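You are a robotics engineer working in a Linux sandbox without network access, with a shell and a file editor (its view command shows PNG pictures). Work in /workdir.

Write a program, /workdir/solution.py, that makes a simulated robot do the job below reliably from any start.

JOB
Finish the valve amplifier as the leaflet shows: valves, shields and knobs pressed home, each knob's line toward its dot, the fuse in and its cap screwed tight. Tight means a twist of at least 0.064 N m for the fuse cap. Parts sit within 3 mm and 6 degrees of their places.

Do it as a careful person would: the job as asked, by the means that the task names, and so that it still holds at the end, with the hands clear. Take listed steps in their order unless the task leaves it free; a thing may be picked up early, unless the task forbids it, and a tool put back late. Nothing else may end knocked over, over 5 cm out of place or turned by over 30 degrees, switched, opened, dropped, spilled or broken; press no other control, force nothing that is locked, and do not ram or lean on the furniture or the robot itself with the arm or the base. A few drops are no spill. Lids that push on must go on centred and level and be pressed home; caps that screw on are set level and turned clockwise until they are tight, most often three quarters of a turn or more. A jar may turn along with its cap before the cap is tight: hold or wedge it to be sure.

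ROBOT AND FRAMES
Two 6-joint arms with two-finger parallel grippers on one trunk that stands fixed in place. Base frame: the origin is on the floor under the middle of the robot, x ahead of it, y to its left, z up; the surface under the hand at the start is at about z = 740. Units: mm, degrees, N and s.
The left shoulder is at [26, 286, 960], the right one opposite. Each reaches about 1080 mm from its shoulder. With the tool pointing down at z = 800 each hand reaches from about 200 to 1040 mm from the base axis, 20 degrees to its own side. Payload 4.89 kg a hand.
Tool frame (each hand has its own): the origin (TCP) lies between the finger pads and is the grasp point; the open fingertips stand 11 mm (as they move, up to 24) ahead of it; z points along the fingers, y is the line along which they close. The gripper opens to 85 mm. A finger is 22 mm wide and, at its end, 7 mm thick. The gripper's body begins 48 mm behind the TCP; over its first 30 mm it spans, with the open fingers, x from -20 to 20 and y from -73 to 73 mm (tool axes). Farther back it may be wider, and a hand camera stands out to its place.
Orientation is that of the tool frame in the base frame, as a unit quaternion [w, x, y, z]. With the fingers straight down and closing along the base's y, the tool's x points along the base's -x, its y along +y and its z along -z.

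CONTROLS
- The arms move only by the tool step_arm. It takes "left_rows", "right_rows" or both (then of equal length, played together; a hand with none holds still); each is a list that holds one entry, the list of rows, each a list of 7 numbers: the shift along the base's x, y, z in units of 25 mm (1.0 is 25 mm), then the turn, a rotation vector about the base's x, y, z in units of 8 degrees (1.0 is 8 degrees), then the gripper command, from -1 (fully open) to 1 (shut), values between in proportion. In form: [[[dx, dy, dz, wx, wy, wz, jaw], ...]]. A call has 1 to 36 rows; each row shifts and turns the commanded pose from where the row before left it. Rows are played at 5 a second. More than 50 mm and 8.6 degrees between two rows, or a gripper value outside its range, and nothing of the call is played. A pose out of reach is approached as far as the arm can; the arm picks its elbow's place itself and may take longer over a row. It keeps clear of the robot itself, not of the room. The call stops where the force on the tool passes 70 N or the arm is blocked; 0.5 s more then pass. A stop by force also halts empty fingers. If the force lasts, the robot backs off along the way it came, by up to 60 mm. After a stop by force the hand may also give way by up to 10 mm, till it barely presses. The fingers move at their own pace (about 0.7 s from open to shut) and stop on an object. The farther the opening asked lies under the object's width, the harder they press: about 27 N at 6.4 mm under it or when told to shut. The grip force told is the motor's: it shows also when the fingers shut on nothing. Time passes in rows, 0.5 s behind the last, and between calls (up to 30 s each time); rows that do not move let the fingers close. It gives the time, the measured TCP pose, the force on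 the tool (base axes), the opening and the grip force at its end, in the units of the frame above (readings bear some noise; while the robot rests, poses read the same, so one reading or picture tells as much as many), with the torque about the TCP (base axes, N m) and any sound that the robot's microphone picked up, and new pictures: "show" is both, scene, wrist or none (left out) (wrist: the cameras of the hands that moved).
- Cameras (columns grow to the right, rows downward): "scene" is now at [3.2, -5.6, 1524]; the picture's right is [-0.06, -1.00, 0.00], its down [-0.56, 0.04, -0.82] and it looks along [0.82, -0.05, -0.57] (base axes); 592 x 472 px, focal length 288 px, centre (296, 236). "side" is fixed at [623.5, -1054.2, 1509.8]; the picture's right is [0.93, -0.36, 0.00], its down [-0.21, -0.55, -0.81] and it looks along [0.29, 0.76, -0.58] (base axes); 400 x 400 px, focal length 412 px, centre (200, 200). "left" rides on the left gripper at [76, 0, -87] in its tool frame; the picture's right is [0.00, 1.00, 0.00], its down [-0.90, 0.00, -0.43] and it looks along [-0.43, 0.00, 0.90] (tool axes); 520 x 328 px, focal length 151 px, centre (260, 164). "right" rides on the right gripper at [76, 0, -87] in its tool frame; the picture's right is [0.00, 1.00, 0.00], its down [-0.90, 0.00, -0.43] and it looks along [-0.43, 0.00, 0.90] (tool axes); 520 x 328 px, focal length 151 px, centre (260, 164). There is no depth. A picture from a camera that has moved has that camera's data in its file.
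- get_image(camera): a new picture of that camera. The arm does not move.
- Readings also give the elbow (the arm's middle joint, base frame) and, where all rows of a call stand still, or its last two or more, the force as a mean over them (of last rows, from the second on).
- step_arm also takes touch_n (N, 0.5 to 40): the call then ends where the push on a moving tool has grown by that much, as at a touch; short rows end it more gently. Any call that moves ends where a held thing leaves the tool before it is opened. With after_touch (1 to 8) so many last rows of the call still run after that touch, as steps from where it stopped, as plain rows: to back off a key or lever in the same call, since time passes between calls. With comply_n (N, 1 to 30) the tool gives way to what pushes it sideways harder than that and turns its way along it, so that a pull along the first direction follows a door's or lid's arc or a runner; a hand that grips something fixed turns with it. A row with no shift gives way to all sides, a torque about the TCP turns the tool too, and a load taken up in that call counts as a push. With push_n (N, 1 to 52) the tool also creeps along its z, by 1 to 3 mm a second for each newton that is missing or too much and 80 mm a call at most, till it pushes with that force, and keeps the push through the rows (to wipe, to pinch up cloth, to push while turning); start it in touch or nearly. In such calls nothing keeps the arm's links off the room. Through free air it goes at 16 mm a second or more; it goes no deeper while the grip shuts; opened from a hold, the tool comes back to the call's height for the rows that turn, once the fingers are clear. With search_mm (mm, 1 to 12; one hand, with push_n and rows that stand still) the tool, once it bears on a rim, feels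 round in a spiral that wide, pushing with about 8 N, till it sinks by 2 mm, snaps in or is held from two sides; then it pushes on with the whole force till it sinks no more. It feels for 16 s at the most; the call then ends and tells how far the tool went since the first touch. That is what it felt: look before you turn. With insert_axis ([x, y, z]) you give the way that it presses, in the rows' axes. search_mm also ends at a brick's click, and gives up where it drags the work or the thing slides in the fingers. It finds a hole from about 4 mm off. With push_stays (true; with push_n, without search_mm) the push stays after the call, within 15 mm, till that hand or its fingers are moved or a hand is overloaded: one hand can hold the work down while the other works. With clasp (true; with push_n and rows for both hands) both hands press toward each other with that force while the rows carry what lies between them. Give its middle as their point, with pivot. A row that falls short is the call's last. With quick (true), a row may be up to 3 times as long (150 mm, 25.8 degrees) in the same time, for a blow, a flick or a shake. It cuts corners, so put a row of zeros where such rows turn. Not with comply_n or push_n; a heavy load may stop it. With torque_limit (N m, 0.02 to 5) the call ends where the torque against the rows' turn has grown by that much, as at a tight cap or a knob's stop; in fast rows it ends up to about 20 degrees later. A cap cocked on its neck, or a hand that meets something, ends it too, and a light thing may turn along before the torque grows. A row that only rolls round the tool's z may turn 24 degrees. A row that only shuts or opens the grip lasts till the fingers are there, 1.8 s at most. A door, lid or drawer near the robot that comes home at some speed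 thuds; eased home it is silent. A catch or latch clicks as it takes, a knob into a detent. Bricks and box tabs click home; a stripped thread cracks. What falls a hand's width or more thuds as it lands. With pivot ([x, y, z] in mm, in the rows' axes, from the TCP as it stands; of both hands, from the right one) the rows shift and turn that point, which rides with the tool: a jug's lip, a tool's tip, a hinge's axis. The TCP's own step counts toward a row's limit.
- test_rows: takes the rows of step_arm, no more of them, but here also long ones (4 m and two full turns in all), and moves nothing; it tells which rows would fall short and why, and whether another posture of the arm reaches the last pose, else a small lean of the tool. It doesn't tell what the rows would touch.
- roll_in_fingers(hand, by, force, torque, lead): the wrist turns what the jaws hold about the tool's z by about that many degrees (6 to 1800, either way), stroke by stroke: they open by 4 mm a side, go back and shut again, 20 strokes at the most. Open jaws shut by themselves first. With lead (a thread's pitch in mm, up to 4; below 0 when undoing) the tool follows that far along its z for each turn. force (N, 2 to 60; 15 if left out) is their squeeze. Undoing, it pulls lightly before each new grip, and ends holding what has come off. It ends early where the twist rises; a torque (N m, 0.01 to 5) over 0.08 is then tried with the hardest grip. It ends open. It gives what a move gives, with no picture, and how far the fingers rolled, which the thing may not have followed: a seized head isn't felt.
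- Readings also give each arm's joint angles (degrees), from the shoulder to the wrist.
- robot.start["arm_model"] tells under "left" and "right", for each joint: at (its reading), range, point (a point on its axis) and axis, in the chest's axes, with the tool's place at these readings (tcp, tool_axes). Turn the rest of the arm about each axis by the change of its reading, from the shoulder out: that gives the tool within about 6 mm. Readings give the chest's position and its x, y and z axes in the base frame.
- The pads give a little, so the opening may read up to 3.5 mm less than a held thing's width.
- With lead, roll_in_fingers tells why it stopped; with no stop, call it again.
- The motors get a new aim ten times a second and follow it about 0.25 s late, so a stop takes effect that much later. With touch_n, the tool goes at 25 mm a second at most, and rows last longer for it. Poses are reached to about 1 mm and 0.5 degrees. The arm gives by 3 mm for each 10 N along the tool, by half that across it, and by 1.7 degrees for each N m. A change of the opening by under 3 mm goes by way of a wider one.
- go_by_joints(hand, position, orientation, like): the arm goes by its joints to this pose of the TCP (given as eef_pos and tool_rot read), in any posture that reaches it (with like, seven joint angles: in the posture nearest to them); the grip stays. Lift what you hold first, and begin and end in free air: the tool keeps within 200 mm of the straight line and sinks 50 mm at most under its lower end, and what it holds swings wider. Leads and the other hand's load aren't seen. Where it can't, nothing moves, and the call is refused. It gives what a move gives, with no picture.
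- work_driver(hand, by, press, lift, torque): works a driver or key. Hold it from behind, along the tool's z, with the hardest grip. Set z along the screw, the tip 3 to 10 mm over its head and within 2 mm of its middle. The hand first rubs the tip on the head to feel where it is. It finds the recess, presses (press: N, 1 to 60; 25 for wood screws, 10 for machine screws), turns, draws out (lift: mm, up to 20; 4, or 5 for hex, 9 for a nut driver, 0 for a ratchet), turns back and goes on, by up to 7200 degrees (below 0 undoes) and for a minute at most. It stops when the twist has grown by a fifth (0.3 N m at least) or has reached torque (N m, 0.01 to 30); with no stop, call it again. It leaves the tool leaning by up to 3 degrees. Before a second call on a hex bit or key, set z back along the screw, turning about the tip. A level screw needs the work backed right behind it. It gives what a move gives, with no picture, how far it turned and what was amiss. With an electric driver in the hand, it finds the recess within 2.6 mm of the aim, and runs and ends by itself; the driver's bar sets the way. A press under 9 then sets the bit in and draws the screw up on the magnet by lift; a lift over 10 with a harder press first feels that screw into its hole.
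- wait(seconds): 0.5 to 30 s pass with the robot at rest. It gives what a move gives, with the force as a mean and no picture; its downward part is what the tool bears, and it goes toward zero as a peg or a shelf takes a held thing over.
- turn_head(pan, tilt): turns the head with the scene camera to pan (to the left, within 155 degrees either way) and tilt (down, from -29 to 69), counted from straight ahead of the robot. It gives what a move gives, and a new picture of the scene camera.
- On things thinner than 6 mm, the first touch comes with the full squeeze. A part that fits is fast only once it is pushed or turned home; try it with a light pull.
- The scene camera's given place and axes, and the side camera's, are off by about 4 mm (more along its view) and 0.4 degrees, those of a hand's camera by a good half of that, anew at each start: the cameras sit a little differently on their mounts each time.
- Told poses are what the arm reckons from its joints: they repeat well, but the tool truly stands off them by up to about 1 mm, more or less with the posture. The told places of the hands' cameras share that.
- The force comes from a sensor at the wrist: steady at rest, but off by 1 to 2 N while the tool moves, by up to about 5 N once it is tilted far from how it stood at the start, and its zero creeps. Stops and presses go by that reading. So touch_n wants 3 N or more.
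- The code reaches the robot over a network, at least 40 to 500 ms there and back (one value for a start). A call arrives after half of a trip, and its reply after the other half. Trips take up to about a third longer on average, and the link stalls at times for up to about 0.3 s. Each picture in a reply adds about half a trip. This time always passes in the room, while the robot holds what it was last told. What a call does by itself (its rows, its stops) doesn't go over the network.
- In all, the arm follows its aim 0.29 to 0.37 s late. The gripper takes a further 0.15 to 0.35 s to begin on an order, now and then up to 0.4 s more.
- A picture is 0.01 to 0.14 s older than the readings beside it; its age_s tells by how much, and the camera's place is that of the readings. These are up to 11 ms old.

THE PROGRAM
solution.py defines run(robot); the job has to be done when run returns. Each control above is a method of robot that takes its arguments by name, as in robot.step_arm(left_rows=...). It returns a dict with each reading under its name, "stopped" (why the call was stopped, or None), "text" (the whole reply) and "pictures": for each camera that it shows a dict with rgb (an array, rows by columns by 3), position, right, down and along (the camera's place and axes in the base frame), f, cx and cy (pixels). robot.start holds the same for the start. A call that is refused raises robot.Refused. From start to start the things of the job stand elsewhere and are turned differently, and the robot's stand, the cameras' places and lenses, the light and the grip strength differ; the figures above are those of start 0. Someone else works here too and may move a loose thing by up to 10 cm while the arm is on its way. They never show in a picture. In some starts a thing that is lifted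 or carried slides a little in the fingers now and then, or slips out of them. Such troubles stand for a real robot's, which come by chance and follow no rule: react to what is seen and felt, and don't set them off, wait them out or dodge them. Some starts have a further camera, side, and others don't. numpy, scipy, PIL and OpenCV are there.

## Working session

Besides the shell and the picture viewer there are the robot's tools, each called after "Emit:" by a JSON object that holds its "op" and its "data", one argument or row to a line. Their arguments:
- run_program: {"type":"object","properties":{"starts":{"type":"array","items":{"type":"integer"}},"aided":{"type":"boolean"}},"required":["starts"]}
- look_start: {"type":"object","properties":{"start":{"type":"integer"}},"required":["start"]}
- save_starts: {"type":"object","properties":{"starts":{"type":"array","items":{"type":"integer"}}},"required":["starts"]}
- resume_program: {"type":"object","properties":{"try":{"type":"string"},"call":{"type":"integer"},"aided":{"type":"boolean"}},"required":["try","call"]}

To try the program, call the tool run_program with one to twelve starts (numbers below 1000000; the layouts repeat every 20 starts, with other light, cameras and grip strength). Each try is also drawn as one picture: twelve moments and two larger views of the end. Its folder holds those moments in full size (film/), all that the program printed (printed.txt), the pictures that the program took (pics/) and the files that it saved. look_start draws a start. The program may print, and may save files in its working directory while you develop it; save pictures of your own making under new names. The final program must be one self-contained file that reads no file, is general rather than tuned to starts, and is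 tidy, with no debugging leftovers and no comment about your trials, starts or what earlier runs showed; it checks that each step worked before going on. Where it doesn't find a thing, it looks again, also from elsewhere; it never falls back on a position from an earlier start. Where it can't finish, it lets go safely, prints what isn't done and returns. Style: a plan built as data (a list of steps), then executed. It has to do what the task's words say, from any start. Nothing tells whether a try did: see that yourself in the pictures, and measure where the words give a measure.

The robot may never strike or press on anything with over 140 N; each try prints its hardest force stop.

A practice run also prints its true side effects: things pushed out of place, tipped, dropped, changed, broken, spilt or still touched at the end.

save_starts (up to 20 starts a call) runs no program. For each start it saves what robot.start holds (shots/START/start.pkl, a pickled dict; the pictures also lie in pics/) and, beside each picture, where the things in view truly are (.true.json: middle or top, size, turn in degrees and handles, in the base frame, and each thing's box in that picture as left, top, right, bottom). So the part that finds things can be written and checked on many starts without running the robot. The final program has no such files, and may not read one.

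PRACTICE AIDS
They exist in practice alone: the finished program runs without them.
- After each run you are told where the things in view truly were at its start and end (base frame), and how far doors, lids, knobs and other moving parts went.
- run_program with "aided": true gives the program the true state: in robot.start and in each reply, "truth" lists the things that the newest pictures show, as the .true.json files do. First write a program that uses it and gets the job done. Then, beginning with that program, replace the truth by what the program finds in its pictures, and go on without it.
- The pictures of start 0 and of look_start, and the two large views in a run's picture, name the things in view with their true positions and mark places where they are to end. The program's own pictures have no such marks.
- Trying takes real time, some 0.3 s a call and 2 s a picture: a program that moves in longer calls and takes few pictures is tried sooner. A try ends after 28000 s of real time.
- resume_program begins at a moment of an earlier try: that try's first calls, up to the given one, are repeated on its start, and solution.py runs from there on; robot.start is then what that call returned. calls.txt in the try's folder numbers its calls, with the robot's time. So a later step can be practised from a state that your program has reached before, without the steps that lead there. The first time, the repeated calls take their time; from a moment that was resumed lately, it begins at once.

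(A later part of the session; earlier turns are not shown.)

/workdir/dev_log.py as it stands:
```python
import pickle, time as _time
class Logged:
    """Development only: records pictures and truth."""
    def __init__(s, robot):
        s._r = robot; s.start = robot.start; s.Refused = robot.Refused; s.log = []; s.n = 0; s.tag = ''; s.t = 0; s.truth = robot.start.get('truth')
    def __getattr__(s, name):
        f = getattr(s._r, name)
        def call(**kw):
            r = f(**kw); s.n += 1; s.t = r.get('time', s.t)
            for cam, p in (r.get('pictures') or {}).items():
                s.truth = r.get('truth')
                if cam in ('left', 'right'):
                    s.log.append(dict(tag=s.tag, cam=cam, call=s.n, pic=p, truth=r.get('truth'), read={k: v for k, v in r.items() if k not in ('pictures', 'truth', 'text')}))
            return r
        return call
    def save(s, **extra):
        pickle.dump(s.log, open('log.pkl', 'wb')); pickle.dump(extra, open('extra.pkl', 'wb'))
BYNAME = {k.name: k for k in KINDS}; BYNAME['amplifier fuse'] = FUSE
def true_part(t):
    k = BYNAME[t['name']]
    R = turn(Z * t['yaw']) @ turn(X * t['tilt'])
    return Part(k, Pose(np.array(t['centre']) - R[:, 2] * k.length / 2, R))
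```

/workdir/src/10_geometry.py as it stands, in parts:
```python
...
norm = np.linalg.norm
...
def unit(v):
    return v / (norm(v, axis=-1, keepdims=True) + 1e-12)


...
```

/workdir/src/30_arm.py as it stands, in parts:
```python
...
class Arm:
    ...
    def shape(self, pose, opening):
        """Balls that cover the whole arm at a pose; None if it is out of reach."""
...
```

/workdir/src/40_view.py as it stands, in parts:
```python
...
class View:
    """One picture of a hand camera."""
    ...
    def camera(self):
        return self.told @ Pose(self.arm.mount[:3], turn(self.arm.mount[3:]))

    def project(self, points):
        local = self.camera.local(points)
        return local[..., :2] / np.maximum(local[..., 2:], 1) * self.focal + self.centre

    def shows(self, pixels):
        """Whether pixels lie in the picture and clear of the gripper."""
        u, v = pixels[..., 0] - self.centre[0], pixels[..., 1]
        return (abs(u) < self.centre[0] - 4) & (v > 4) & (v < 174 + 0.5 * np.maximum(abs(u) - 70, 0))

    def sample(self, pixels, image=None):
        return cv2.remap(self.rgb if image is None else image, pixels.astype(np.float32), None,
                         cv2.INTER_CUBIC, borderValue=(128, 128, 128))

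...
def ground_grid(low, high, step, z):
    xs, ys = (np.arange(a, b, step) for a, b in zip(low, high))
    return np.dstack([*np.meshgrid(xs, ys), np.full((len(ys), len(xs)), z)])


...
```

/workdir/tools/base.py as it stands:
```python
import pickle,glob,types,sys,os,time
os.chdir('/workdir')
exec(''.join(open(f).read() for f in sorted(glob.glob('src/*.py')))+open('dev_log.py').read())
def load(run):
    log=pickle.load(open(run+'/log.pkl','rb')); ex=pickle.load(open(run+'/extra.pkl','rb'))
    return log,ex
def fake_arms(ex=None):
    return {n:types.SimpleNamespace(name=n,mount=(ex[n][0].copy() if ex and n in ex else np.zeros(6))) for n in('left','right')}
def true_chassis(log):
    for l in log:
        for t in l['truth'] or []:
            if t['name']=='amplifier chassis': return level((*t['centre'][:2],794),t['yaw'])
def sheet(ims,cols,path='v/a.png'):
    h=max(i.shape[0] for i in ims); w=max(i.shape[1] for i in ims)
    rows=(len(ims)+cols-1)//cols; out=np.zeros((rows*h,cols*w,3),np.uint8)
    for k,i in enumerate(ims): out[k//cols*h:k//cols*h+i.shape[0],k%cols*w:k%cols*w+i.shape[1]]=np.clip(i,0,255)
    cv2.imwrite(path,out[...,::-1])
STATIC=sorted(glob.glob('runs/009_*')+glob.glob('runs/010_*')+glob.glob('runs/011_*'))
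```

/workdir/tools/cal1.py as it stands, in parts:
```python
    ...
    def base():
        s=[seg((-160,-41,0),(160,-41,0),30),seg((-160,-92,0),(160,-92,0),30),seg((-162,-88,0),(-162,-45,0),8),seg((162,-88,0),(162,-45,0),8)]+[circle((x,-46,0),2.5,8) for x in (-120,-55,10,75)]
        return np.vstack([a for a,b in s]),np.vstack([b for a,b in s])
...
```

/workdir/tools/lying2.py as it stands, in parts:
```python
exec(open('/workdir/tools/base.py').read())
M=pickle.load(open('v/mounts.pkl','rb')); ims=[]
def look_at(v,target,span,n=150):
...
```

View /workdir/v/a.png

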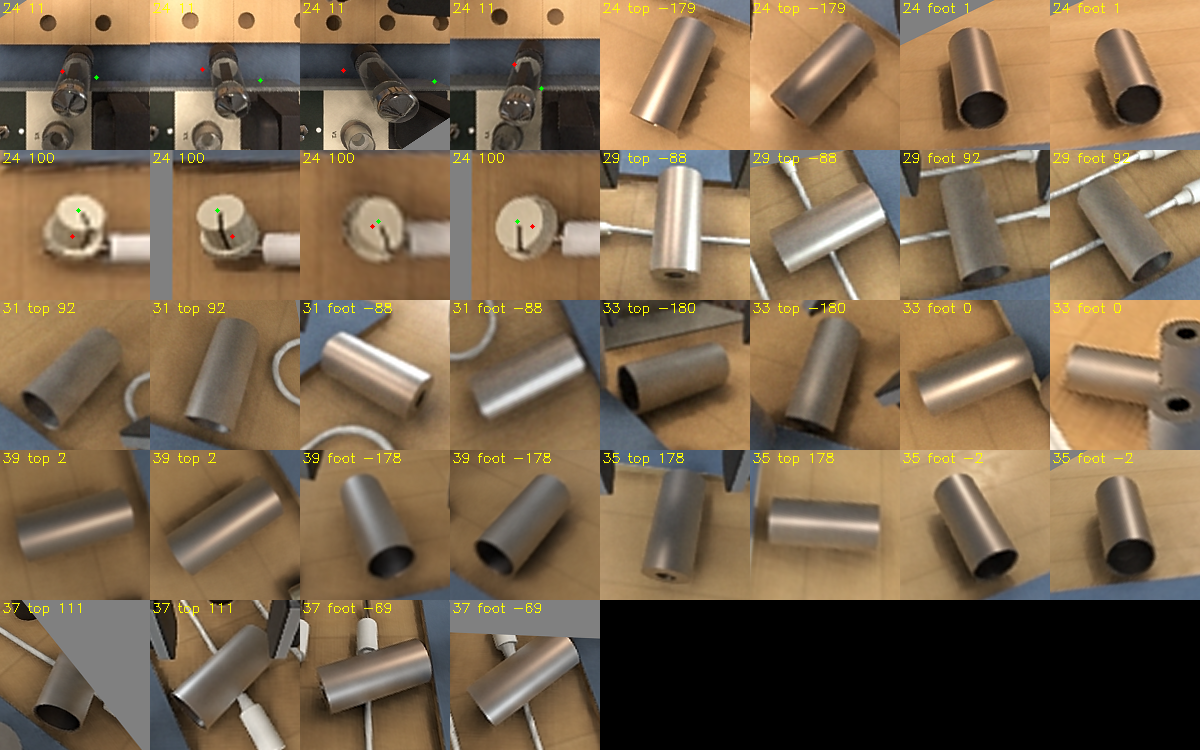

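```bash
cd /workdir && cat > tools/train.py <<'E'
"""python3 train.py OUT STEPS [INIT] [LR]; two worker processes"""
import os; os.environ['OPENBLAS_NUM_THREADS']='1'
import sys,glob,pickle,time,numpy as np,cv2,multiprocessing as mp
from scipy.linalg.blas import sgemm
cv2.setNumThreads(0); F=np.float32
A,B,C=24,32,40
SHAPES=dict(a1=(9,14,A),a2=(9,A,A),b1=(9,A,B),b2=(9,B,B),c1=(9,B,C),c2=(9,C,C),c3=(9,C,C),u1=(1,C,4*B),d=(9,B,B),u2=(1,B,4*A),e=(9,A,A),out=(1,A,14))
def conv(x,w,b,dil=1,relu=True):
    n,h,wd,c=x.shape
    if len(w)==1:
        y=(x.reshape(-1,c)@w[0]+b).reshape(n,h,wd,-1); return y,(x,None,0)
    H,W=h+dil,wd+dil; m=dil*W+dil; M=n*H*W
    buf=np.zeros((M+2*m,c),F); buf[m:m+M].reshape(n,H,W,c)[:,:h,:wd]=x
    y=np.empty((M,w.shape[2]),F); y[:]=b
    for k in range(9):
        o=m+(k//3-1)*dil*W+(k%3-1)*dil
        sgemm(1.,w[k].T,buf[o:o+M].T,1.,y.T,overwrite_c=1)
    y=np.maximum(y.reshape(n,H,W,-1)[:,:h,:wd],0)
    return y,(buf,y,dil)
def back(g,w,cache,need=True):
    buf,y,dil=cache; n,h,wd,co=g.shape
    if y is None:
        g2=g.reshape(-1,co); return (g2@w[0].T).reshape(n,h,wd,-1),(buf.reshape(len(g2),-1).T@g2)[None],np.ones(len(g2),F)@g2
    H,W=h+dil,wd+dil; m=dil*W+dil; M=n*H*W
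    gb=np.zeros((M+2*m,co),F); G=gb[m:m+M]; np.multiply(g,y>0,out=G.reshape(n,H,W,co)[:,:h,:wd])
    gw=np.empty_like(w); gx=np.zeros((M,w.shape[1]),F) if need else None
    for k in range(9):
        o=(k//3-1)*dil*W+(k%3-1)*dil
        gw[k]=buf[m+o:m+o+M].T@G
        if need: sgemm(1.,np.ascontiguousarray(w[k].T).T,gb[m-o:m-o+M].T,1.,gx.T,overwrite_c=1)
    return (gx.reshape(n,H,W,-1)[:,:h,:wd] if need else None),gw,np.ones(M,F)@G
def pool(x): return np.maximum(np.maximum(x[:,::2,::2],x[:,1::2,::2]),np.maximum(x[:,::2,1::2],x[:,1::2,1::2]))
def unpool(g,x,p):
    n,h,w,c=g.shape; return ((x.reshape(n,h,2,w,2,c)==p[:,:,None,:,None])*g[:,:,None,:,None]).reshape(x.shape)
def spread(x): n,h,w,c=x.shape; return x.reshape(n,h,w,2,2,c//4).transpose(0,1,3,2,4,5).reshape(n,2*h,2*w,c//4)
def fold(x): n,h,w,c=x.shape; return x.reshape(n,h//2,2,w//2,2,c).transpose(0,1,3,2,4,5).reshape(n,h//2,w//2,4*c)
def forward(P,x):
    K={}
    def L(n,x,d=1): y,K[n]=conv(x,P[n],P[n+'_b'],d); return y
    a=L('a2',L('a1',x)); pa=pool(a); b=L('b2',L('b1',pa)); pb=pool(b); c=L('c1',pb); c=c+L('c2',c,2); c=c+L('c3',c,4)
    d=L('d',b+spread(L('u1',c))); e=L('e',a+spread(L('u2',d))); K['x']=(a,pa,b,pb)
    return L('out',e),K
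def backward(P,K,g):
    G={}; a,pa,b,pb=K['x']
    def L(n,g,need=True): gx,G[n],G[n+'_b']=back(g,P[n],K[n],need); return gx
    ga=L('e',L('out',g)); gb=L('d',L('u2',fold(ga))); gc=L('u1',fold(gb)); gc=gc+L('c3',gc); gc=gc+L('c2',gc)
    gb=gb+unpool(L('c1',gc),b,pb); ga=ga+unpool(L('b1',L('b2',gb)),a,pa); L('a1',L('a2',ga),False)
    return G
N=112
GX,GY=np.meshgrid(np.arange(N//2)*2+.5-(N-1)/2,np.arange(N//2)*2+.5-(N-1)/2); GX=GX.astype(F); GY=GY.astype(F)
def crop(r,img,rng,centre,z0):
    s=np.exp(rng.uniform(np.log(1.0),np.log(1.35))); a=rng.uniform(0,2*np.pi); fl=rng.choice([-1,1])
    E=np.array([[np.cos(a),np.sin(a)],[-fl*np.sin(a),fl*np.cos(a)]]); Cc=r['C']; H=Cc[2]-z0
    o=centre-(N-1)/2*s*(E[0]+E[1])
    Km=np.array([[r['f'],0,r['c'][0]],[0,r['f'],r['c'][1]],[0,0,1]])
    Hm=Km@r['R'].T@np.array([[*(s*E[0]),0],[*(s*E[1]),0],[*(o-Cc[:2]),-H]]).T
    if min((Hm@[x,y,1])[2] for x in(0,N) for y in(0,N))<8: return None
    im=cv2.warpPerspective(img,Hm,(N,N),flags=cv2.INTER_CUBIC|cv2.WARP_INVERSE_MAP,borderValue=(128,128,128)).astype(F)
    im=np.maximum(im,1)/F(255)
    g=im.mean(2,keepdims=True); im=np.maximum(g+(im-g)*F(rng.uniform(.75,1.25)),F(.002))
    im=im**F(np.exp(rng.normal()*.15))*np.exp(rng.normal()*.17+rng.normal(size=3)*.06).astype(F)
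    if rng.random()<.3: im=cv2.GaussianBlur(im,(0,0),rng.uniform(.4,1.1))
    if rng.random()<.4: im+=cv2.resize(rng.standard_normal((80,80,3),F),(N,N))*F(rng.uniform(0,.03))
    im=(np.clip(im,0,1)-F(.45))*F(3)
    u=E@(centre-Cc[:2])/H
    x=np.concatenate([fold(im[None])[0],(GX*F(s/H)+F(u[0]))[...,None],(GY*F(s/H)+F(u[1]))[...,None]],2)
    T=np.zeros((N//2,N//2,14),F); Wt=np.ones_like(T)
    for k in r['kp']:
        if Cc[2]-k[3]<15: continue
        q=E@(Cc[:2]+(k[1:3]-Cc[:2])*H/(Cc[2]-k[3])-centre)/s
        if abs(q).max()>N/2+25: continue
        d2=(GX-F(q[0]))**2+(GY-F(q[1]))**2; ch=int(k[0])
        if k[4]==1 and abs(q).max()<N/2-3: np.maximum(T[...,ch],np.exp(-d2/F(2*2.4**2)),out=T[...,ch])
        else: Wt[d2<(10**2 if k[4]>=0 else 45**2),ch//2*2:ch//2*2+2]=0
    Wt[T>.05]=1
    return x,T,Wt
def load():
    D=[]
    for f in sorted(glob.glob('/workdir/data/*.pkl')):
        if not any(h in f for h in os.environ.get('HOLD','@').split(',')): D+=pickle.load(open(f,'rb'))
    for r in D:
        k=r['kp']; d=k[:,1:4]-r['C']; tan=np.hypot(d[:,0],d[:,1])/np.maximum(-d[:,2],1); kind=k[:,0]//2
        r['w']=(k[:,4]==1)*(tan<1.6)*(np.linalg.norm(d,axis=1)<500)*np.where(k[:,5]>10,3,1)*np.array([1,1.3,.7,1,.8,1.5,2])[kind.astype(int)]*np.where(np.linalg.norm(d,axis=1)<230,2.,1)
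    return D
def batches(D,rng,n):
    pw=np.array([r['w'].sum()+2 for r in D]); pw/=pw.sum(); pool_=[]
    while True:
        while len(pool_)<60:
            r=D[rng.choice(len(D),p=pw)]; img=cv2.imdecode(r['jpg'],1)
            for _ in range(3):
                Cc=r['C']
                if rng.random()<.75 and r['w'].sum()>0:
                    k=r['kp'][rng.choice(len(r['w']),p=r['w']/r['w'].sum())]; z0=min((k[8] if rng.random()<.6 else 772)+rng.uniform(-15,15),Cc[2]-50)
                    if Cc[2]-k[3]<25: continue
                    c=Cc[:2]+(k[1:3]-Cc[:2])*(Cc[2]-z0)/(Cc[2]-k[3])+rng.uniform(-42,42,2)
                else:
                    z0=min(rng.uniform(755,830),Cc[2]-50); d=r['R']@[(rng.uniform(0,520)-r['c'][0])/r['f'],(rng.uniform(0,230)-r['c'][1])/r['f'],1]
                    if -d[2]<.6*np.hypot(d[0],d[1]): continue
                    c=Cc[:2]+d[:2]*(Cc[2]-z0)/-d[2]
                s=crop(r,img,rng,c,z0)
                if s: pool_.append(s)
        out=[pool_.pop(rng.integers(len(pool_))) for _ in range(n)]
        yield [np.stack(v) for v in zip(*out)]
def ortho(G):
    X=G/(np.linalg.norm(G)+1e-9); t=X.shape[0]>X.shape[1]; X=X.T if t else X
    for _ in range(5): A_=X@X.T; X=3.4445*X+(-4.775*A_+2.0315*A_@A_)@X
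    return X.T if t else X
def quant(w,levels):
    s=np.abs(w).max((0,1),keepdims=True)/levels; return (np.round(w/s)*s).astype(F)
def work(rank,shared,bar,out,steps,init,lr0,D):
    rng=np.random.default_rng(0); P={}
    for n,s in SHAPES.items():
        P[n]=(rng.standard_normal(s)*np.sqrt(2/(s[0]*s[1]))*(.3 if n in('c2','c3','u1','u2','out') else 1)).astype(F); P[n+'_b']=np.zeros(s[2],F)
    P['out_b']-=7
    if init: P=pickle.load(open(init,'rb'))
    names=list(P); sz=np.cumsum([0]+[P[n].size for n in names]); S=np.frombuffer(shared,F).reshape(2,2,-1)
    m={n:0*P[n] for n in P}; v={n:0*P[n] for n in P}; gen=batches(D,np.random.default_rng([rank,int(time.time())]),8); t0=time.time(); acc=[]; gn=None
    for it in range(1,steps+1):
        G=None; data=next(gen)
        for i in range(0,8,4):
            x,T,Wt=(d[i:i+4] for d in data)
            z,K=forward(P,x); p=1/(1+np.exp(-np.clip(z,-25,25))); g=(p-T)*Wt*(1+T)
            acc.append((float((g*(p-T)).sum()),float((T*T*(1+T)).sum())))
            g=backward(P,K,g); G=g if G is None else {n:G[n]+g[n] for n in g}
        S[it%2,rank,:sz[-1]]=np.concatenate([G[n].ravel() for n in names]); bar.wait(); tot=S[it%2].sum(0)
        nr=float(np.linalg.norm(tot)); gn=nr if gn is None else .98*gn+.02*min(nr,3*gn); tot*=F(min(1,2*gn/nr))
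        lr=lr0*min(1,it/100)*min(1,(1-it/steps)/.7+.01)
        for i,n in enumerate(names):
            g=tot[sz[i]:sz[i+1]].reshape(P[n].shape)
            if n.endswith('_b') or n=='out':
                m[n]=.9*m[n]+.1*g; v[n]=.99*v[n]+.01*g*g; P[n]-=F(lr*.4)*m[n]/(np.sqrt(v[n]/(1-.99**it))+1e-8)
            else:
                m[n]=.95*m[n]+g; u=ortho((g+.95*m[n]).reshape(-1,g.shape[2])).reshape(g.shape)
                P[n]*=F(1-lr*.012); P[n]-=F(lr*max(1,g.shape[2]/g.shape[0]/g.shape[1])**.5)*u
        if rank==0 and (it%250==0 or it==20):
            a=np.sum(acc,0); acc=[]; print(it,'rel %.3f'%(a[0]/a[1]),'%.0fs'%(time.time()-t0),flush=True); pickle.dump(P,open(out,'wb'))
    if rank==0: pickle.dump(P,open(out,'wb'))
if __name__=='__main__':
    D=load(); n=sum(int(np.prod(s))+s[2] for s in SHAPES.values()); print(len(D),n,flush=True)
    shared=mp.RawArray('f',4*n); bar=mp.Barrier(2); a=sys.argv
    args=(shared,bar,a[1],int(a[2]),a[3] if len(a)>3 and a[3]!='-' else None,float(a[4]) if len(a)>4 else .012,D)
    p=mp.Process(target=work,args=(1,*args)); p.start(); work(0,*args); p.join()
E
mkdir -p nets; timeout 100 python3 tools/train.py nets/t.pkl 500
```

```text
1226 88110
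20 rel 0.999 2s
250 rel 0.921 18s
500 rel 0.723 35s
```

```bash
cd /workdir && (HOLD=start33,start36,start25 nohup python3 tools/train.py nets/v1.pkl 24000 > nets/v1.log 2>&1 &)
cat lib0.py; grep -n "search_mm\|went since" -r runs/005_start0/printed.txt runs/006_start0/printed.txt | cut -c1-420 | head -12
```

```text
import numpy as np, pickle, cv2
from scipy.spatial.transform import Rotation as Rot
def qR(q): return Rot.from_quat([q[1],q[2],q[3],q[0]]).as_matrix()
def Rq(R):
    q=Rot.from_matrix(R).as_quat(); return [q[3],q[0],q[1],q[2]]
def rot(axis,deg): return Rot.from_rotvec(np.radians(deg)*np.array(axis,float)/np.linalg.norm(axis)).as_matrix()
DOWN=np.diag([-1.,1,-1])
X,Y,Z=np.eye(3)
class R_:
    def __init__(s,robot):
        s.r=robot; s.last=robot.start; s.jaw={'left':-1,'right':-1}; s.n=0; s.log=[]
    def pose(s,h): return np.array(s.last[h+'_eef_pos']),qR(s.last[h+'_tool_rot'])
    def move(s,h,p,R=None,jaw=None,step=40,astep=8,hold=0,**kw):
        p0,R0=s.pose(h)
        if R is None: R=R0
        if jaw is not None: s.jaw[h]=jaw
        d=np.array(p,float)-p0; w=np.degrees(Rot.from_matrix(R@R0.T).as_rotvec())
        n=max(1,int(np.ceil(max(np.linalg.norm(d)/step,np.linalg.norm(w)/astep))))
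        rows=[[*(d/n/25),*(w/n/8),s.jaw[h]] for _ in range(n)]+[[0,0,0,0,0,0,s.jaw[h]]]*hold
        while rows:
            s.last=s.r.step_arm(**{h+'_rows':[[[float(x) for x in r] for r in rows[:36]]]},**kw); rows=rows[36:]
            if s.last['stopped']: print('STOP',s.last['stopped']); break
        return s.last
    def shot(s,cam,tag=''):
        r=s.r.get_image(camera=cam)
        p=r['pictures'][cam]
        s.log.append(dict(tag=tag,cam=cam,pic=p,read={k:v for k,v in s.last.items() if k not in('pictures','arm_model')},truth=r.get('truth')))
        return p
    def save(s,name='log.pkl'): pickle.dump(s.log,open(name,'wb'))
def brief(r,h,tag):
    d=r.last; w=np.degrees(Rot.from_matrix(qR(d[h+'_tool_rot'])@DOWN.T).as_rotvec()).round(1)
    print(tag,d[h+'_eef_pos'],w,'F',d[h+'_ft_force'],'T',d[h+'_ft_torque'][2],'op',d[h+'_opening'],[l[:110] for l in d['text'].split('\n') if not l.startswith(('left_','right_','time','chest','head','left joints','right joints'))] or '')
def exact(r,h,p,R,n=3,tag=None,**kw):
    for i in range(n):
        r.move(h,p,R,**kw)
        if tag: brief(r,h,tag)
def truth(r,name,cam='side'):
    t=r.r.get_image(camera=cam)['truth']
    print([(x['name'],x['centre'],x['yaw'],x['tilt'],x['foot_top_z']) for x in t if name in x['name']])
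def rows(r,h,rw,tag=None,**kw):
    r.last=r.r.step_arm(**{h+'_rows':[[[float(a) for a in [x[0]/25,x[1]/25,x[2]/25,x[3]/8,x[4]/8,x[5]/8,r.jaw[h]]] for x in rw]]},**kw)
    if tag: brief(r,h,tag)
O=[0]*6
def jaw(r,h,j,tag=None):
    r.jaw[h]=j; rows(r,h,[O]*3,tag)
runs/005_start0/printed.txt:37:search t 94.4 [752.2, 44.6, 849.2] [-0.004, 0.001, 1.0, 0.0] F [-1.0, -0.7, 1.7] T [0.13, -0.12, 0.01] open 20.7 26.9 stopped in row 5 (left hand): it sank and bears again, or is held from two sides; the commanded pose is now the measured one ["left joints allow a turn about the tool's z of: [190.0, -150.0]", 'the left tool went since the first touch: [-0.1, -0.9, -8.6]', 'heard: snap',
runs/006_start0/printed.txt:30:search [752.3, 44.5, 848.3] [-0.1  0.3 -0.3] F [0.1, 0.4, 1.4] T -0.01 op 28.3 ['the right tool went since the first touch: [0.4, -0.2, -0.7]', 'heard: snap', 'stopped in row 5 (right hand): it sank and bears again, or is held from two sides; the commanded pose is now t']
runs/006_start0/printed.txt:37:search [752.6, -157.1, 841.3] [0.9 0.6 0.1] F [0.0, 1.0, 0.9] T -0.02 op 6.4 ['the right tool went since the first touch: [0.3, -1.7, -0.3]', 'stopped in row 5 (right hand): it sank and bears again, or is held from two sides; the commanded pose is now t']
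runs/006_start0/printed.txt:43:search [751.8, -155.7, 838.0] [ 0.2 -0.3 -0.6] F [1.1, -0.3, -0.2] T -0.01 op 22.7 ['the right tool went since the first touch: [-0.3, -0.1, -0.1]', 'stopped in row 5 (right hand): it sank and bears again, or is held from two sides; the commanded pose is now t']
```

```bash
cd /workdir && cut -c1-260 runs/005_start0/printed.txt | head -60; cut -c1-230 runs/006_start0/printed.txt | head -60; sed -n '/^def run/,$p' runs/006_start0/solution.py
```

```text
fine t 23.3 [676.1, 281.7, 899.6] [-0.001, 0.001, 1.0, 0.0] F [-0.7, -0.2, 0.7] T [0.04, -0.1, 0.0] open 51.2 0.0 None ["left joints allow a turn about the tool's z of: [170.0, -170.0]"]
fine t 24.4 [676.1, 281.7, 899.4] [0.0, 0.001, 1.0, -0.001] F [-0.5, 0.1, 0.2] T [0.0, -0.08, 0.0] open 51.2 0.0 None ["left joints allow a turn about the tool's z of: [170.0, -170.0]"]
fine t 25.5 [676.2, 282.5, 900.4] [0.0, 0.001, 1.0, -0.001] F [-0.2, -0.2, 0.2] T [0.05, -0.02, 0.0] open 51.2 0.0 None ["left joints allow a turn about the tool's z of: [170.0, -170.0]"]
fine t 26.6 [676.2, 281.7, 900.4] [0.0, -0.004, 1.0, 0.004] F [0.2, -0.4, 0.4] T [0.08, 0.03, 0.0] open 51.2 0.1 None ["left joints allow a turn about the tool's z of: [170.0, -170.0]"]
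down t 28.2 [675.4, 281.8, 814.7] [0.001, 0.001, 1.0, -0.001] F [0.1, 0.2, 0.8] T [-0.02, -0.01, 0.0] open 51.2 0.0 None ["left joints allow a turn about the tool's z of: [170.0, -170.0]"]
down t 29.3 [676.3, 282.6, 814.4] [0.001, 0.001, 1.0, -0.001] F [0.2, -0.3, 0.6] T [0.06, 0.02, 0.01] open 51.2 0.0 None ["left joints allow a turn about the tool's z of: [170.0, -170.0]"]
grip t 32.1 [676.3, 282.5, 814.6] [0.001, 0.001, 1.0, -0.001] F [-0.6, 0.0, 0.4] T [0.01, -0.1, 0.01] open 29.7 26.8 None ["left joints allow a turn about the tool's z of: [170.0, -170.0]"]
up t 34.4 [675.6, 281.4, 939.8] [0.0, 0.001, 1.0, -0.001] F [-0.8, 0.2, -0.5] T [-0.02, -0.12, 0.0] open 29.7 26.9 None ["left joints allow a turn about the tool's z of: [170.0, -170.0]"]
over t 39.2 [819.0, -8.0, 879.2] [0.0, 0.001, 1.0, 0.001] F [-0.2, 0.5, -0.1] T [-0.05, -0.04, 0.0] open 29.7 27.5 None ["left joints allow a turn about the tool's z of: [190.0, -150.0]"]
over t 40.3 [817.6, -8.1, 880.3] [-0.001, -0.003, 1.0, 0.001] F [0.1, -0.1, -0.8] T [0.03, 0.02, 0.0] open 29.7 26.6 None ["left joints allow a turn about the tool's z of: [190.0, -150.0]"]
over t 41.5 [817.7, -8.0, 879.6] [0.004, 0.001, 1.0, -0.003] F [0.1, -0.5, -0.8] T [0.09, 0.01, 0.0] open 29.7 26.5 None ["left joints allow a turn about the tool's z of: [190.0, -150.0]"]
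ins t 43.5 [817.9, -7.9, 877.7] [0.004, 0.001, 1.0, -0.003] F [0.3, 0.3, 0.1] T [-0.02, 0.05, 0.01] open 29.7 26.7 None ["left joints allow a turn about the tool's z of: [190.0, -150.0]"]
ins t 45.1 [817.8, -8.1, 875.2] [0.004, 0.001, 1.0, -0.003] F [0.1, -0.4, -0.3] T [0.07, 0.01, 0.0] open 29.7 26.2 None ["left joints allow a turn about the tool's z of: [190.0, -150.0]"]
ins t 46.6 [817.8, -8.0, 874.1] [0.004, 0.001, 1.0, -0.003] F [-0.5, -0.3, -0.2] T [0.06, -0.07, 0.0] open 29.7 26.8 None ["left joints allow a turn about the tool's z of: [190.0, -150.0]"]
ins t 48.1 [817.7, -8.0, 871.9] [0.004, 0.001, 1.0, -0.003] F [-0.4, -0.5, -0.4] T [0.08, -0.06, 0.01] open 29.7 26.8 None ["left joints allow a turn about the tool's z of: [190.0, -150.0]"]
ins t 49.6 [818.0, -8.0, 869.7] [0.003, 0.001, 1.0, -0.003] F [0.1, 1.2, -0.2] T [0.03, -0.01, 0.0] open 29.7 26.5 None ["left joints allow a turn about the tool's z of: [190.0, -150.0]"]
ins t 51.1 [817.8, -7.9, 868.4] [0.004, 0.001, 1.0, -0.004] F [0.2, 0.5, 2.3] T [0.05, 0.02, 0.0] open 29.7 26.7 None ["left joints allow a turn about the tool's z of: [190.0, -150.0]"]
ins t 52.7 [817.8, -7.8, 867.5] [0.004, 0.001, 1.0, -0.004] F [-0.3, 0.4, 4.7] T [0.05, 0.01, 0.01] open 29.7 26.9 None ["left joints allow a turn about the tool's z of: [190.0, -150.0]"]
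ins t 54.3 [817.5, -8.0, 865.8] [0.004, 0.001, 1.0, -0.004] F [-0.2, 0.6, 4.5] T [0.04, 0.05, 0.01] open 29.7 26.8 None ["left joints allow a turn about the tool's z of: [190.0, -150.0]"]
ins t 55.8 [817.5, -8.0, 865.3] [0.004, 0.001, 1.0, -0.004] F [-1.0, 0.8, 7.1] T [0.04, 0.03, 0.0] open 29.7 26.7 None ["left joints allow a turn about the tool's z of: [190.0, -150.0]"]
ins t 57.3 [817.8, -7.9, 864.7] [0.004, 0.001, 1.0, -0.004] F [-1.4, 1.2, 9.3] T [0.02, 0.06, -0.01] open 29.7 26.9 None ["left joints allow a turn about the tool's z of: [190.0, -150.0]"]
ins t 58.8 [817.6, -8.0, 864.1] [0.004, 0.001, 1.0, -0.004] F [-2.1, 1.3, 12.1] T [0.08, 0.08, 0.0] open 29.7 26.6 None ["left joints allow a turn about the tool's z of: [190.0, -150.0]"]
ins t 60.3 [817.9, -8.0, 863.4] [0.004, 0.001, 1.0, -0.004] F [-2.5, 1.2, 13.7] T [0.12, 0.08, 0.0] open 29.7 26.8 None ["left joints allow a turn about the tool's z of: [190.0, -150.0]"]
ins t 61.9 [817.8, -7.9, 859.5] [0.004, 0.001, 1.0, -0.003] F [-1.8, 0.3, 12.0] T [0.18, 0.04, 0.01] open 29.7 26.6 None ["left joints allow a turn about the tool's z of: [190.0, -150.0]", 'heard: snap']
ins t 63.4 [817.9, -8.0, 859.4] [0.004, 0.001, 1.0, -0.003] F [-2.2, 1.0, 15.2] T [0.17, 0.15, 0.02] open 29.7 27.1 None ["left joints allow a turn about the tool's z of: [190.0, -150.0]"]
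[('power valve', [818.0, -8.0, 844.0], 1, [794.0, 894.0]), ('power valve', [906.0, -11.0, 799.0], 0, [749.0, 849.0])]
push t 66.5 [818.0, -8.4, 859.1] [0.006, 0.0, 1.0, -0.003] F [-5.3, 2.9, 29.4] T [0.16, 0.15, 0.02] open 29.7 26.9 None ["left joints allow a turn about the tool's z of: [190.0, -150.0]"]
open t 70.0 [818.0, -8.4, 859.2] [0.006, 0.0, 1.0, -0.003] F [0.0, 0.0, -0.1] T [0.02, -0.01, 0.0] open 51.5 0.1 None ["left joints allow a turn about the tool's z of: [190.0, -150.0]"]
[('power valve', [818.0, -8.0, 844.0], 0, [794.0, 894.0]), ('power valve', [906.0, -11.0, 799.0], 0, [749.0, 849.0])]
down t 78.3 [735.4, 224.8, 815.6] [-0.003, 0.001, 1.0, -0.001] F [0.3, -0.1, 0.1] T [0.02, 0.04, 0.0] open 42.3 0.1 None ["left joints allow a turn about the tool's z of: [180.0, -170.0]"]
down t 79.5 [734.3, 225.7, 814.7] [0.002, 0.001, 1.0, 0.002] F [-0.5, 0.3, 0.5] T [-0.03, -0.07, 0.0] open 42.3 0.0 None ["left joints allow a turn about the tool's z of: [180.0, -170.0]"]
grip t 82.0 [734.4, 225.6, 814.6] [0.002, 0.001, 1.0, 0.002] F [-0.6, -0.7, 0.7] T [0.07, -0.08, 0.0] open 20.7 26.3 None ["left joints allow a turn about the tool's z of: [180.0, -170.0]"]
up t 83.5 [735.2, 224.5, 930.2] [-0.001, 0.001, 1.0, -0.002] F [-0.2, 0.0, 0.6] T [0.01, -0.04, 0.0] open 20.7 27.0 None ["left joints allow a turn about the tool's z of: [180.0, -170.0]"]
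over t 87.1 [752.7, 45.8, 875.8] [0.0, 0.001, 1.0, 0.002] F [0.1, -0.1, 0.1] T [0.01, 0.01, 0.01] open 20.7 26.7 None ["left joints allow a turn about the tool's z of: [190.0, -150.0]"]
over t 88.2 [754.0, 46.2, 874.4] [0.0, -0.004, 1.0, -0.003] F [0.0, 0.6, 0.3] T [-0.07, 0.01, 0.01] open 20.7 26.9 None ["left joints allow a turn about the tool's z of: [190.0, -150.0]"]
over t 89.3 [752.4, 46.2, 875.5] [0.0, 0.001, 1.0, 0.002] F [0.2, -0.1, -0.2] T [0.01, 0.02, 0.0] open 20.7 27.0 None ["left joints allow a turn about the tool's z of: [190.0, -150.0]"]
search t 94.4 [752.2, 44.6, 849.2] [-0.004, 0.001, 1.0, 0.0] F [-1.0, -0.7, 1.7] T [0.13, -0.12, 0.01] open 20.7 26.9 stopped in row 5 (left hand): it sank and bears again, or is held from two sides; the commanded pose is now the measured one ["left joints all
push t 96.3 [752.7, 44.1, 848.4] [-0.002, 0.001, 1.0, 0.0] F [-6.9, 2.6, 27.9] T [0.22, 0.11, 0.01] open 20.7 26.3 None ["left joints allow a turn about the tool's z of: [190.0, -150.0]"]
open t 99.7 [752.8, 44.1, 848.6] [-0.003, 0.001, 1.0, 0.0] F [-0.4, -1.1, 0.1] T [0.15, -0.05, 0.0] open 42.8 0.1 None ["left joints allow a turn about the tool's z of: [190.0, -150.0]"]
[('small valve', [753.0, 45.0, 823.0], 2, [794.0, 853.0]), ('small valve', [800.0, 225.0, 788.0], 0, [759.0, 817.0]), ('small valve', [865.0, 225.0, 788.0], 0, [759.0, 817.0])]
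start [751.7, 45.7, 944.8] [-0.3  0.5 -0.1] F [-0.2, 0.0, 0.0] T 0.0 op 84.8 
x+.5 [751.7, 45.8, 944.9] [-0.3  0.5 -0.1] F [0.2, 0.2, -0.4] T 0.0 op 84.8 
x+.5 [752.6, 45.6, 944.8] [-0.3  0.5 -0.1] F [-0.2, -0.7, -0.4] T 0.0 op 84.8 
x+.5 [752.6, 45.6, 944.9] [-0.3  0.5 -0.1] F [-0.4, -0.4, -0.3] T 0.0 op 84.8 
x+.5 [753.7, 45.4, 944.8] [-0.3  0.5 -0.1] F [-1.3, 0.1, -0.1] T 0.0 op 84.8 
x+.5 [753.6, 45.4, 944.8] [-0.3  0.5 -0.1] F [-1.1, -0.1, 0.3] T 0.01 op 84.8 
y-.5h [754.4, 45.4, 945.0] [-0.3  0.5 -0.1] F [-0.9, 0.3, 0.3] T 0.0 op 84.8 
y-.5h [754.4, 44.4, 945.1] [-0.3  0.5 -0.1] F [-0.8, -0.1, 0.5] T 0.0 op 84.8 
y-.5h [754.4, 44.4, 945.1] [-0.3  0.5 -0.1] F [-0.3, -0.2, 0.0] T 0.0 op 84.8 
y-.5h [754.4, 43.4, 944.9] [-0.3  0.5 -0.1] F [-0.4, -0.2, 0.3] T 0.0 op 84.8 
wx [754.4, 43.4, 944.9] [-0.3  0.5 -0.1] F [-0.6, 0.0, -0.2] T 0.0 op 84.8 
wx [754.3, 43.3, 944.9] [ 0.2  0.3 -0.1] F [-0.5, 0.0, 0.6] T 0.0 op 84.8 
wx [754.4, 43.3, 944.9] [ 0.2  0.3 -0.1] F [-0.1, 0.0, 0.2] T 0.0 op 84.8 
wx [754.4, 43.3, 945.0] [ 0.7  0.3 -0.1] F [0.3, -0.6, -0.1] T 0.0 op 84.8 
z20 [754.3, 43.1, 965.1] [ 0.7  0.3 -0.1] F [-0.4, 0.1, -0.3] T -0.01 op 84.8 
z20 [754.2, 43.5, 984.6] [ 0.7  0.3 -0.1] F [0.2, 0.0, 0.0] T -0.01 op 84.8 
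z20 [754.0, 43.4, 1004.6] [ 0.7  0.3 -0.1] F [0.1, 0.6, -0.5] T -0.01 op 84.8 
z20 [753.9, 43.3, 1024.3] [ 0.7  0.3 -0.1] F [-0.1, -0.6, -0.9] T 0.0 op 84.8 
z-20 slow [754.1, 43.1, 1004.6] [ 0.7  0.3 -0.1] F [-0.6, -0.7, 0.8] T -0.01 op 84.8 
z-20 slow [754.0, 43.3, 984.7] [ 0.7  0.3 -0.1] F [0.2, -0.8, 1.1] T 0.0 op 84.8 
z-20 slow [754.0, 43.4, 964.9] [ 0.7  0.3 -0.1] F [-0.4, -0.4, 0.8] T 0.01 op 84.8 
z-20 slow [754.1, 43.4, 944.8] [ 0.7  0.3 -0.1] F [0.1, -0.8, 0.2] T 0.0 op 84.8 
z-4 touch [754.2, 43.6, 940.9] [ 0.7  0.3 -0.1] F [-0.4, -0.6, 0.7] T 0.0 op 84.8 
z-4 touch [754.1, 43.3, 937.1] [ 0.7  0.3 -0.1] F [0.0, -0.4, 0.0] T 0.0 op 84.8 
z-4 touch [754.0, 43.2, 933.0] [ 0.7  0.3 -0.1] F [0.4, -0.9, 0.6] T 0.0 op 84.8 
at [900.0, -226.4, 799.9] [-0.3  0.5 -0.3] F [0.3, 0.3, -0.3] T -0.02 op 50.7 
grip [900.0, -226.5, 799.9] [-0.3  0.5 -0.3] F [0.6, -0.2, -0.7] T 0.0 op 28.3 
over [751.7, 45.2, 911.6] [0.  0.  0.1] F [0.4, 0.7, 0.2] T -0.02 op 28.3 
over [751.6, 45.2, 911.4] [0.  0.  0.1] F [0.8, 0.4, 0.3] T -0.01 op 28.3 
search [752.3, 44.5, 848.3] [-0.1  0.3 -0.3] F [0.1, 0.4, 1.4] T -0.01 op 28.3 ['the right tool went since the first touch: [0.4, -0.2, -0.7]', 'heard: snap', 'stopped in row 5 (right hand): it sank and bears again, or is held fro
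push [753.2, 44.5, 841.2] [-0.1  0.  -0.3] F [-0.1, -2.6, 14.5] T -0.02 op 28.0 
[('valve shield', [921.0, -102.0, 781.0], -124.0, 0, [749.0, 812.0]), ('valve shield', [752.0, 45.0, 829.0], 44.0, 0, [797.0, 861.0]), ('valve shield', [932.0, -379.0, 781.0], -180.0, 0, [749.0, 812.0])]
at [688.2, 195.6, 801.8] [-0.1 -0.3  0. ] F [-0.4, -0.2, 0.1] T 0.0 op 25.2 
grip [688.1, 195.5, 801.7] [-0.1 -0.3  0. ] F [0.3, -0.3, -0.1] T 0.0 op 6.4 
over [751.9, -154.5, 871.8] [ 0.  -0.1  0. ] F [0.8, -0.2, 0.0] T -0.01 op 6.4 
over [751.6, -155.4, 871.6] [0.1 0.5 0. ] F [-0.1, 0.5, 0.1] T -0.01 op 6.4 
search [752.6, -157.1, 841.3] [0.9 0.6 0.1] F [0.0, 1.0, 0.9] T -0.02 op 6.4 ['the right tool went since the first touch: [0.3, -1.7, -0.3]', 'stopped in row 5 (right hand): it sank and bears again, or is held from two sides; the 
[('amplifier fuse', [752.0, -155.0, 809.0], -90.0, 0, [793.0, 825.0]), ('fuse cap', [923.0, -469.0, 761.0], -142.0, 0, [749.0, 774.0])]
at [923.0, -468.7, 778.9] [ 0.  -0.1  0. ] F [-0.1, 0.2, 0.2] T -0.02 op 42.8 
grip [922.9, -468.8, 778.4] [ 0.  -0.1  0. ] F [0.5, 0.2, 0.2] T -0.02 op 22.7 
over [752.1, -154.9, 862.5] [0.  0.1 0. ] F [0.7, 0.0, -0.5] T -0.02 op 22.7 
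over [752.1, -154.8, 861.6] [0.  0.1 0. ] F [0.8, 0.6, -0.2] T -0.01 op 22.7 
search [751.8, -155.7, 838.0] [ 0.2 -0.3 -0.6] F [1.1, -0.3, -0.2] T -0.01 op 22.7 ['the right tool went since the first touch: [-0.3, -0.1, -0.1]', 'stopped in row 5 (right hand): it sank and bears again, or is held from two side
[('fuse cap', [752.0, -155.0, 821.0], -141.0, 0, [809.0, 834.0])]
roll [752.3, -155.7, 838.0] [ 0.7 -0.5 -0.5] F [0.3, 0.2, 0.1] T -0.01 op 34.7 ['fingers rolled: 180.0', 'strokes: 3']
_opening: 34.7
right_finger_force: 0.1
right_joint angles: [10.3, 42.3, 0.0, 77.6, 120.4, 89.4, 10.7]
right_elbow: [339.8, -362.0, 1273.8]
chest position: [-0.1, -0.1, 960.0]
chest axes: [[1.0, 0.0, 0.0], [0.0, 1.0, 0.0], [0.0, 0.0, 1.0]]
head pan, tilt: [-3.6, 34.4]
fingers rolled: 180.0
strokes: 3
[('fuse cap', [752.0, -155.0, 821.0], 41.0, 0, [808.0, 833.0])]
roll [752.6, -155.9, 837.9] [ 0.8 -0.7 -0.7] F [0.4, 0.8, -0.7] T 0.0 op 34.7 ['fingers rolled: 180.0', 'strokes: 3']
_opening: 34.7
right_finger_force: 0.1
right_joint angles: [10.2, 42.2, 0.0, 77.8, 120.9, 89.3, 11.0]
right_elbow: [340.1, -362.0, 1275.1]
def run(robot):
    r=R_(robot); h='left'
    rows(r,h,[O],'start')
    for i in range(5): rows(r,h,[[.5,0,0,0,0,0]],'x+.5')
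    for i in range(4): rows(r,h,[[0,-.5,0,0,0,0],O,O],'y-.5h')
    for i in range(4): rows(r,h,[[0,0,0,.2,0,0],O,O],'wx')
    for i in range(4): rows(r,h,[[0,0,10,0,0,0]]*2,'z20')
    for i in range(4): rows(r,h,[[0,0,-2,0,0,0]]*10,'z-20 slow')
    for i in range(3): rows(r,h,[[0,0,-2,0,0,0]]*2,'z-4 touch',touch_n=5)
    r.move(h,[600,400,1000],DOWN)
    h='right'
    r.move(h,[900,-227,950],DOWN,jaw=-.2)
    exact(r,h,[900,-227,850],DOWN,1);exact(r,h,[900,-227,800],DOWN,1,'at')
    jaw(r,h,1,'grip')
    r.move(h,[900,-227,970],DOWN); r.move(h,[752,45,970],DOWN); exact(r,h,[752,45,912],DOWN,2,'over'); r.shot(h,'shield')
    rows(r,h,[O]*5,'search',push_n=25,search_mm=4)
    rows(r,h,[O]*5,'push',push_n=25)
    jaw(r,h,-.2); r.move(h,[752,45,970],DOWN); truth(r,'shield')
    r.move(h,[688,195,970],DOWN,jaw=.4); exact(r,h,[688,195.5,830],DOWN,1); r.shot(h,'fuse'); exact(r,h,[688,195.5,801],DOWN,1,'at')
    jaw(r,h,1,'grip'); r.move(h,[688,195,920],DOWN);r.move(h,[688,-155,920],DOWN); r.shot(h,'fuse'); r.move(h,[752,-155,920],DOWN)
    exact(r,h,[752,-155,872],DOWN,2,'over'); r.shot(h,'fuse')
    rows(r,h,[O]*5,'search',push_n=12,search_mm=4); r.shot(h,'fuse')
    jaw(r,h,.4); r.move(h,[752,-155,880],DOWN); r.shot(h,'fuse'); truth(r,'fuse',h)
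    r.move(h,[752,-155,950],DOWN,jaw=0); r.move(h,[923,-469,950],DOWN); exact(r,h,[923,-469,810],DOWN,1); exact(r,h,[923,-469,779],DOWN,1,'at')
    jaw(r,h,1,'grip'); r.move(h,[923,-469,930],DOWN); r.shot(h,'cap'); r.move(h,[752,-155,930],DOWN);exact(r,h,[752,-155,862],DOWN,2,'over')
    rows(r,h,[O]*5,'search',push_n=8,search_mm=4); r.shot(h,'cap'); truth(r,'fuse')
    for i in range(4):
        r.last=robot.roll_in_fingers(hand=h,by=180,force=15,torque=0.08,lead=1.5); brief(r,h,'roll'); print(r.last['text'][-300:]); truth(r,'fuse')
    r.save()
```

```bash
cd /workdir && tail -2 nets/v1.log; cat > tools/mosaic.py <<'E'
exec(open('/workdir/tools/base.py').read())
M=pickle.load(open('v/mounts.pkl','rb')); ims=[]
for run in STATIC:
    log,ex=load(run); g=ground_grid((200,-800),(1250,850),5,742)[::-1,::-1].transpose(1,0,2)
    tot=np.zeros((*g.shape[:2],3)); W=np.full(g.shape[:2],1e-20)
    for l in log:
        if l['tag'] not in('over','scan'): continue
        v=View(l['pic'],types.SimpleNamespace(mount=M[run,l['cam']])); px=v.project(g)
        w=v.shows(px)*unit(v.camera.p-g)[...,2]**14; tot+=w[...,None]*v.sample(px,v.smooth); W+=w
    im=(tot/W[...,None]).clip(0,255).astype(np.uint8).copy(); cv2.putText(im,run[-2:],(2,14),0,.5,(255,255,0)); ims.append(im)
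sheet(ims,4)
E
python3 tools/mosaic.py
```

```text
3500 rel 0.529 246s
3750 rel 0.536 263s
```

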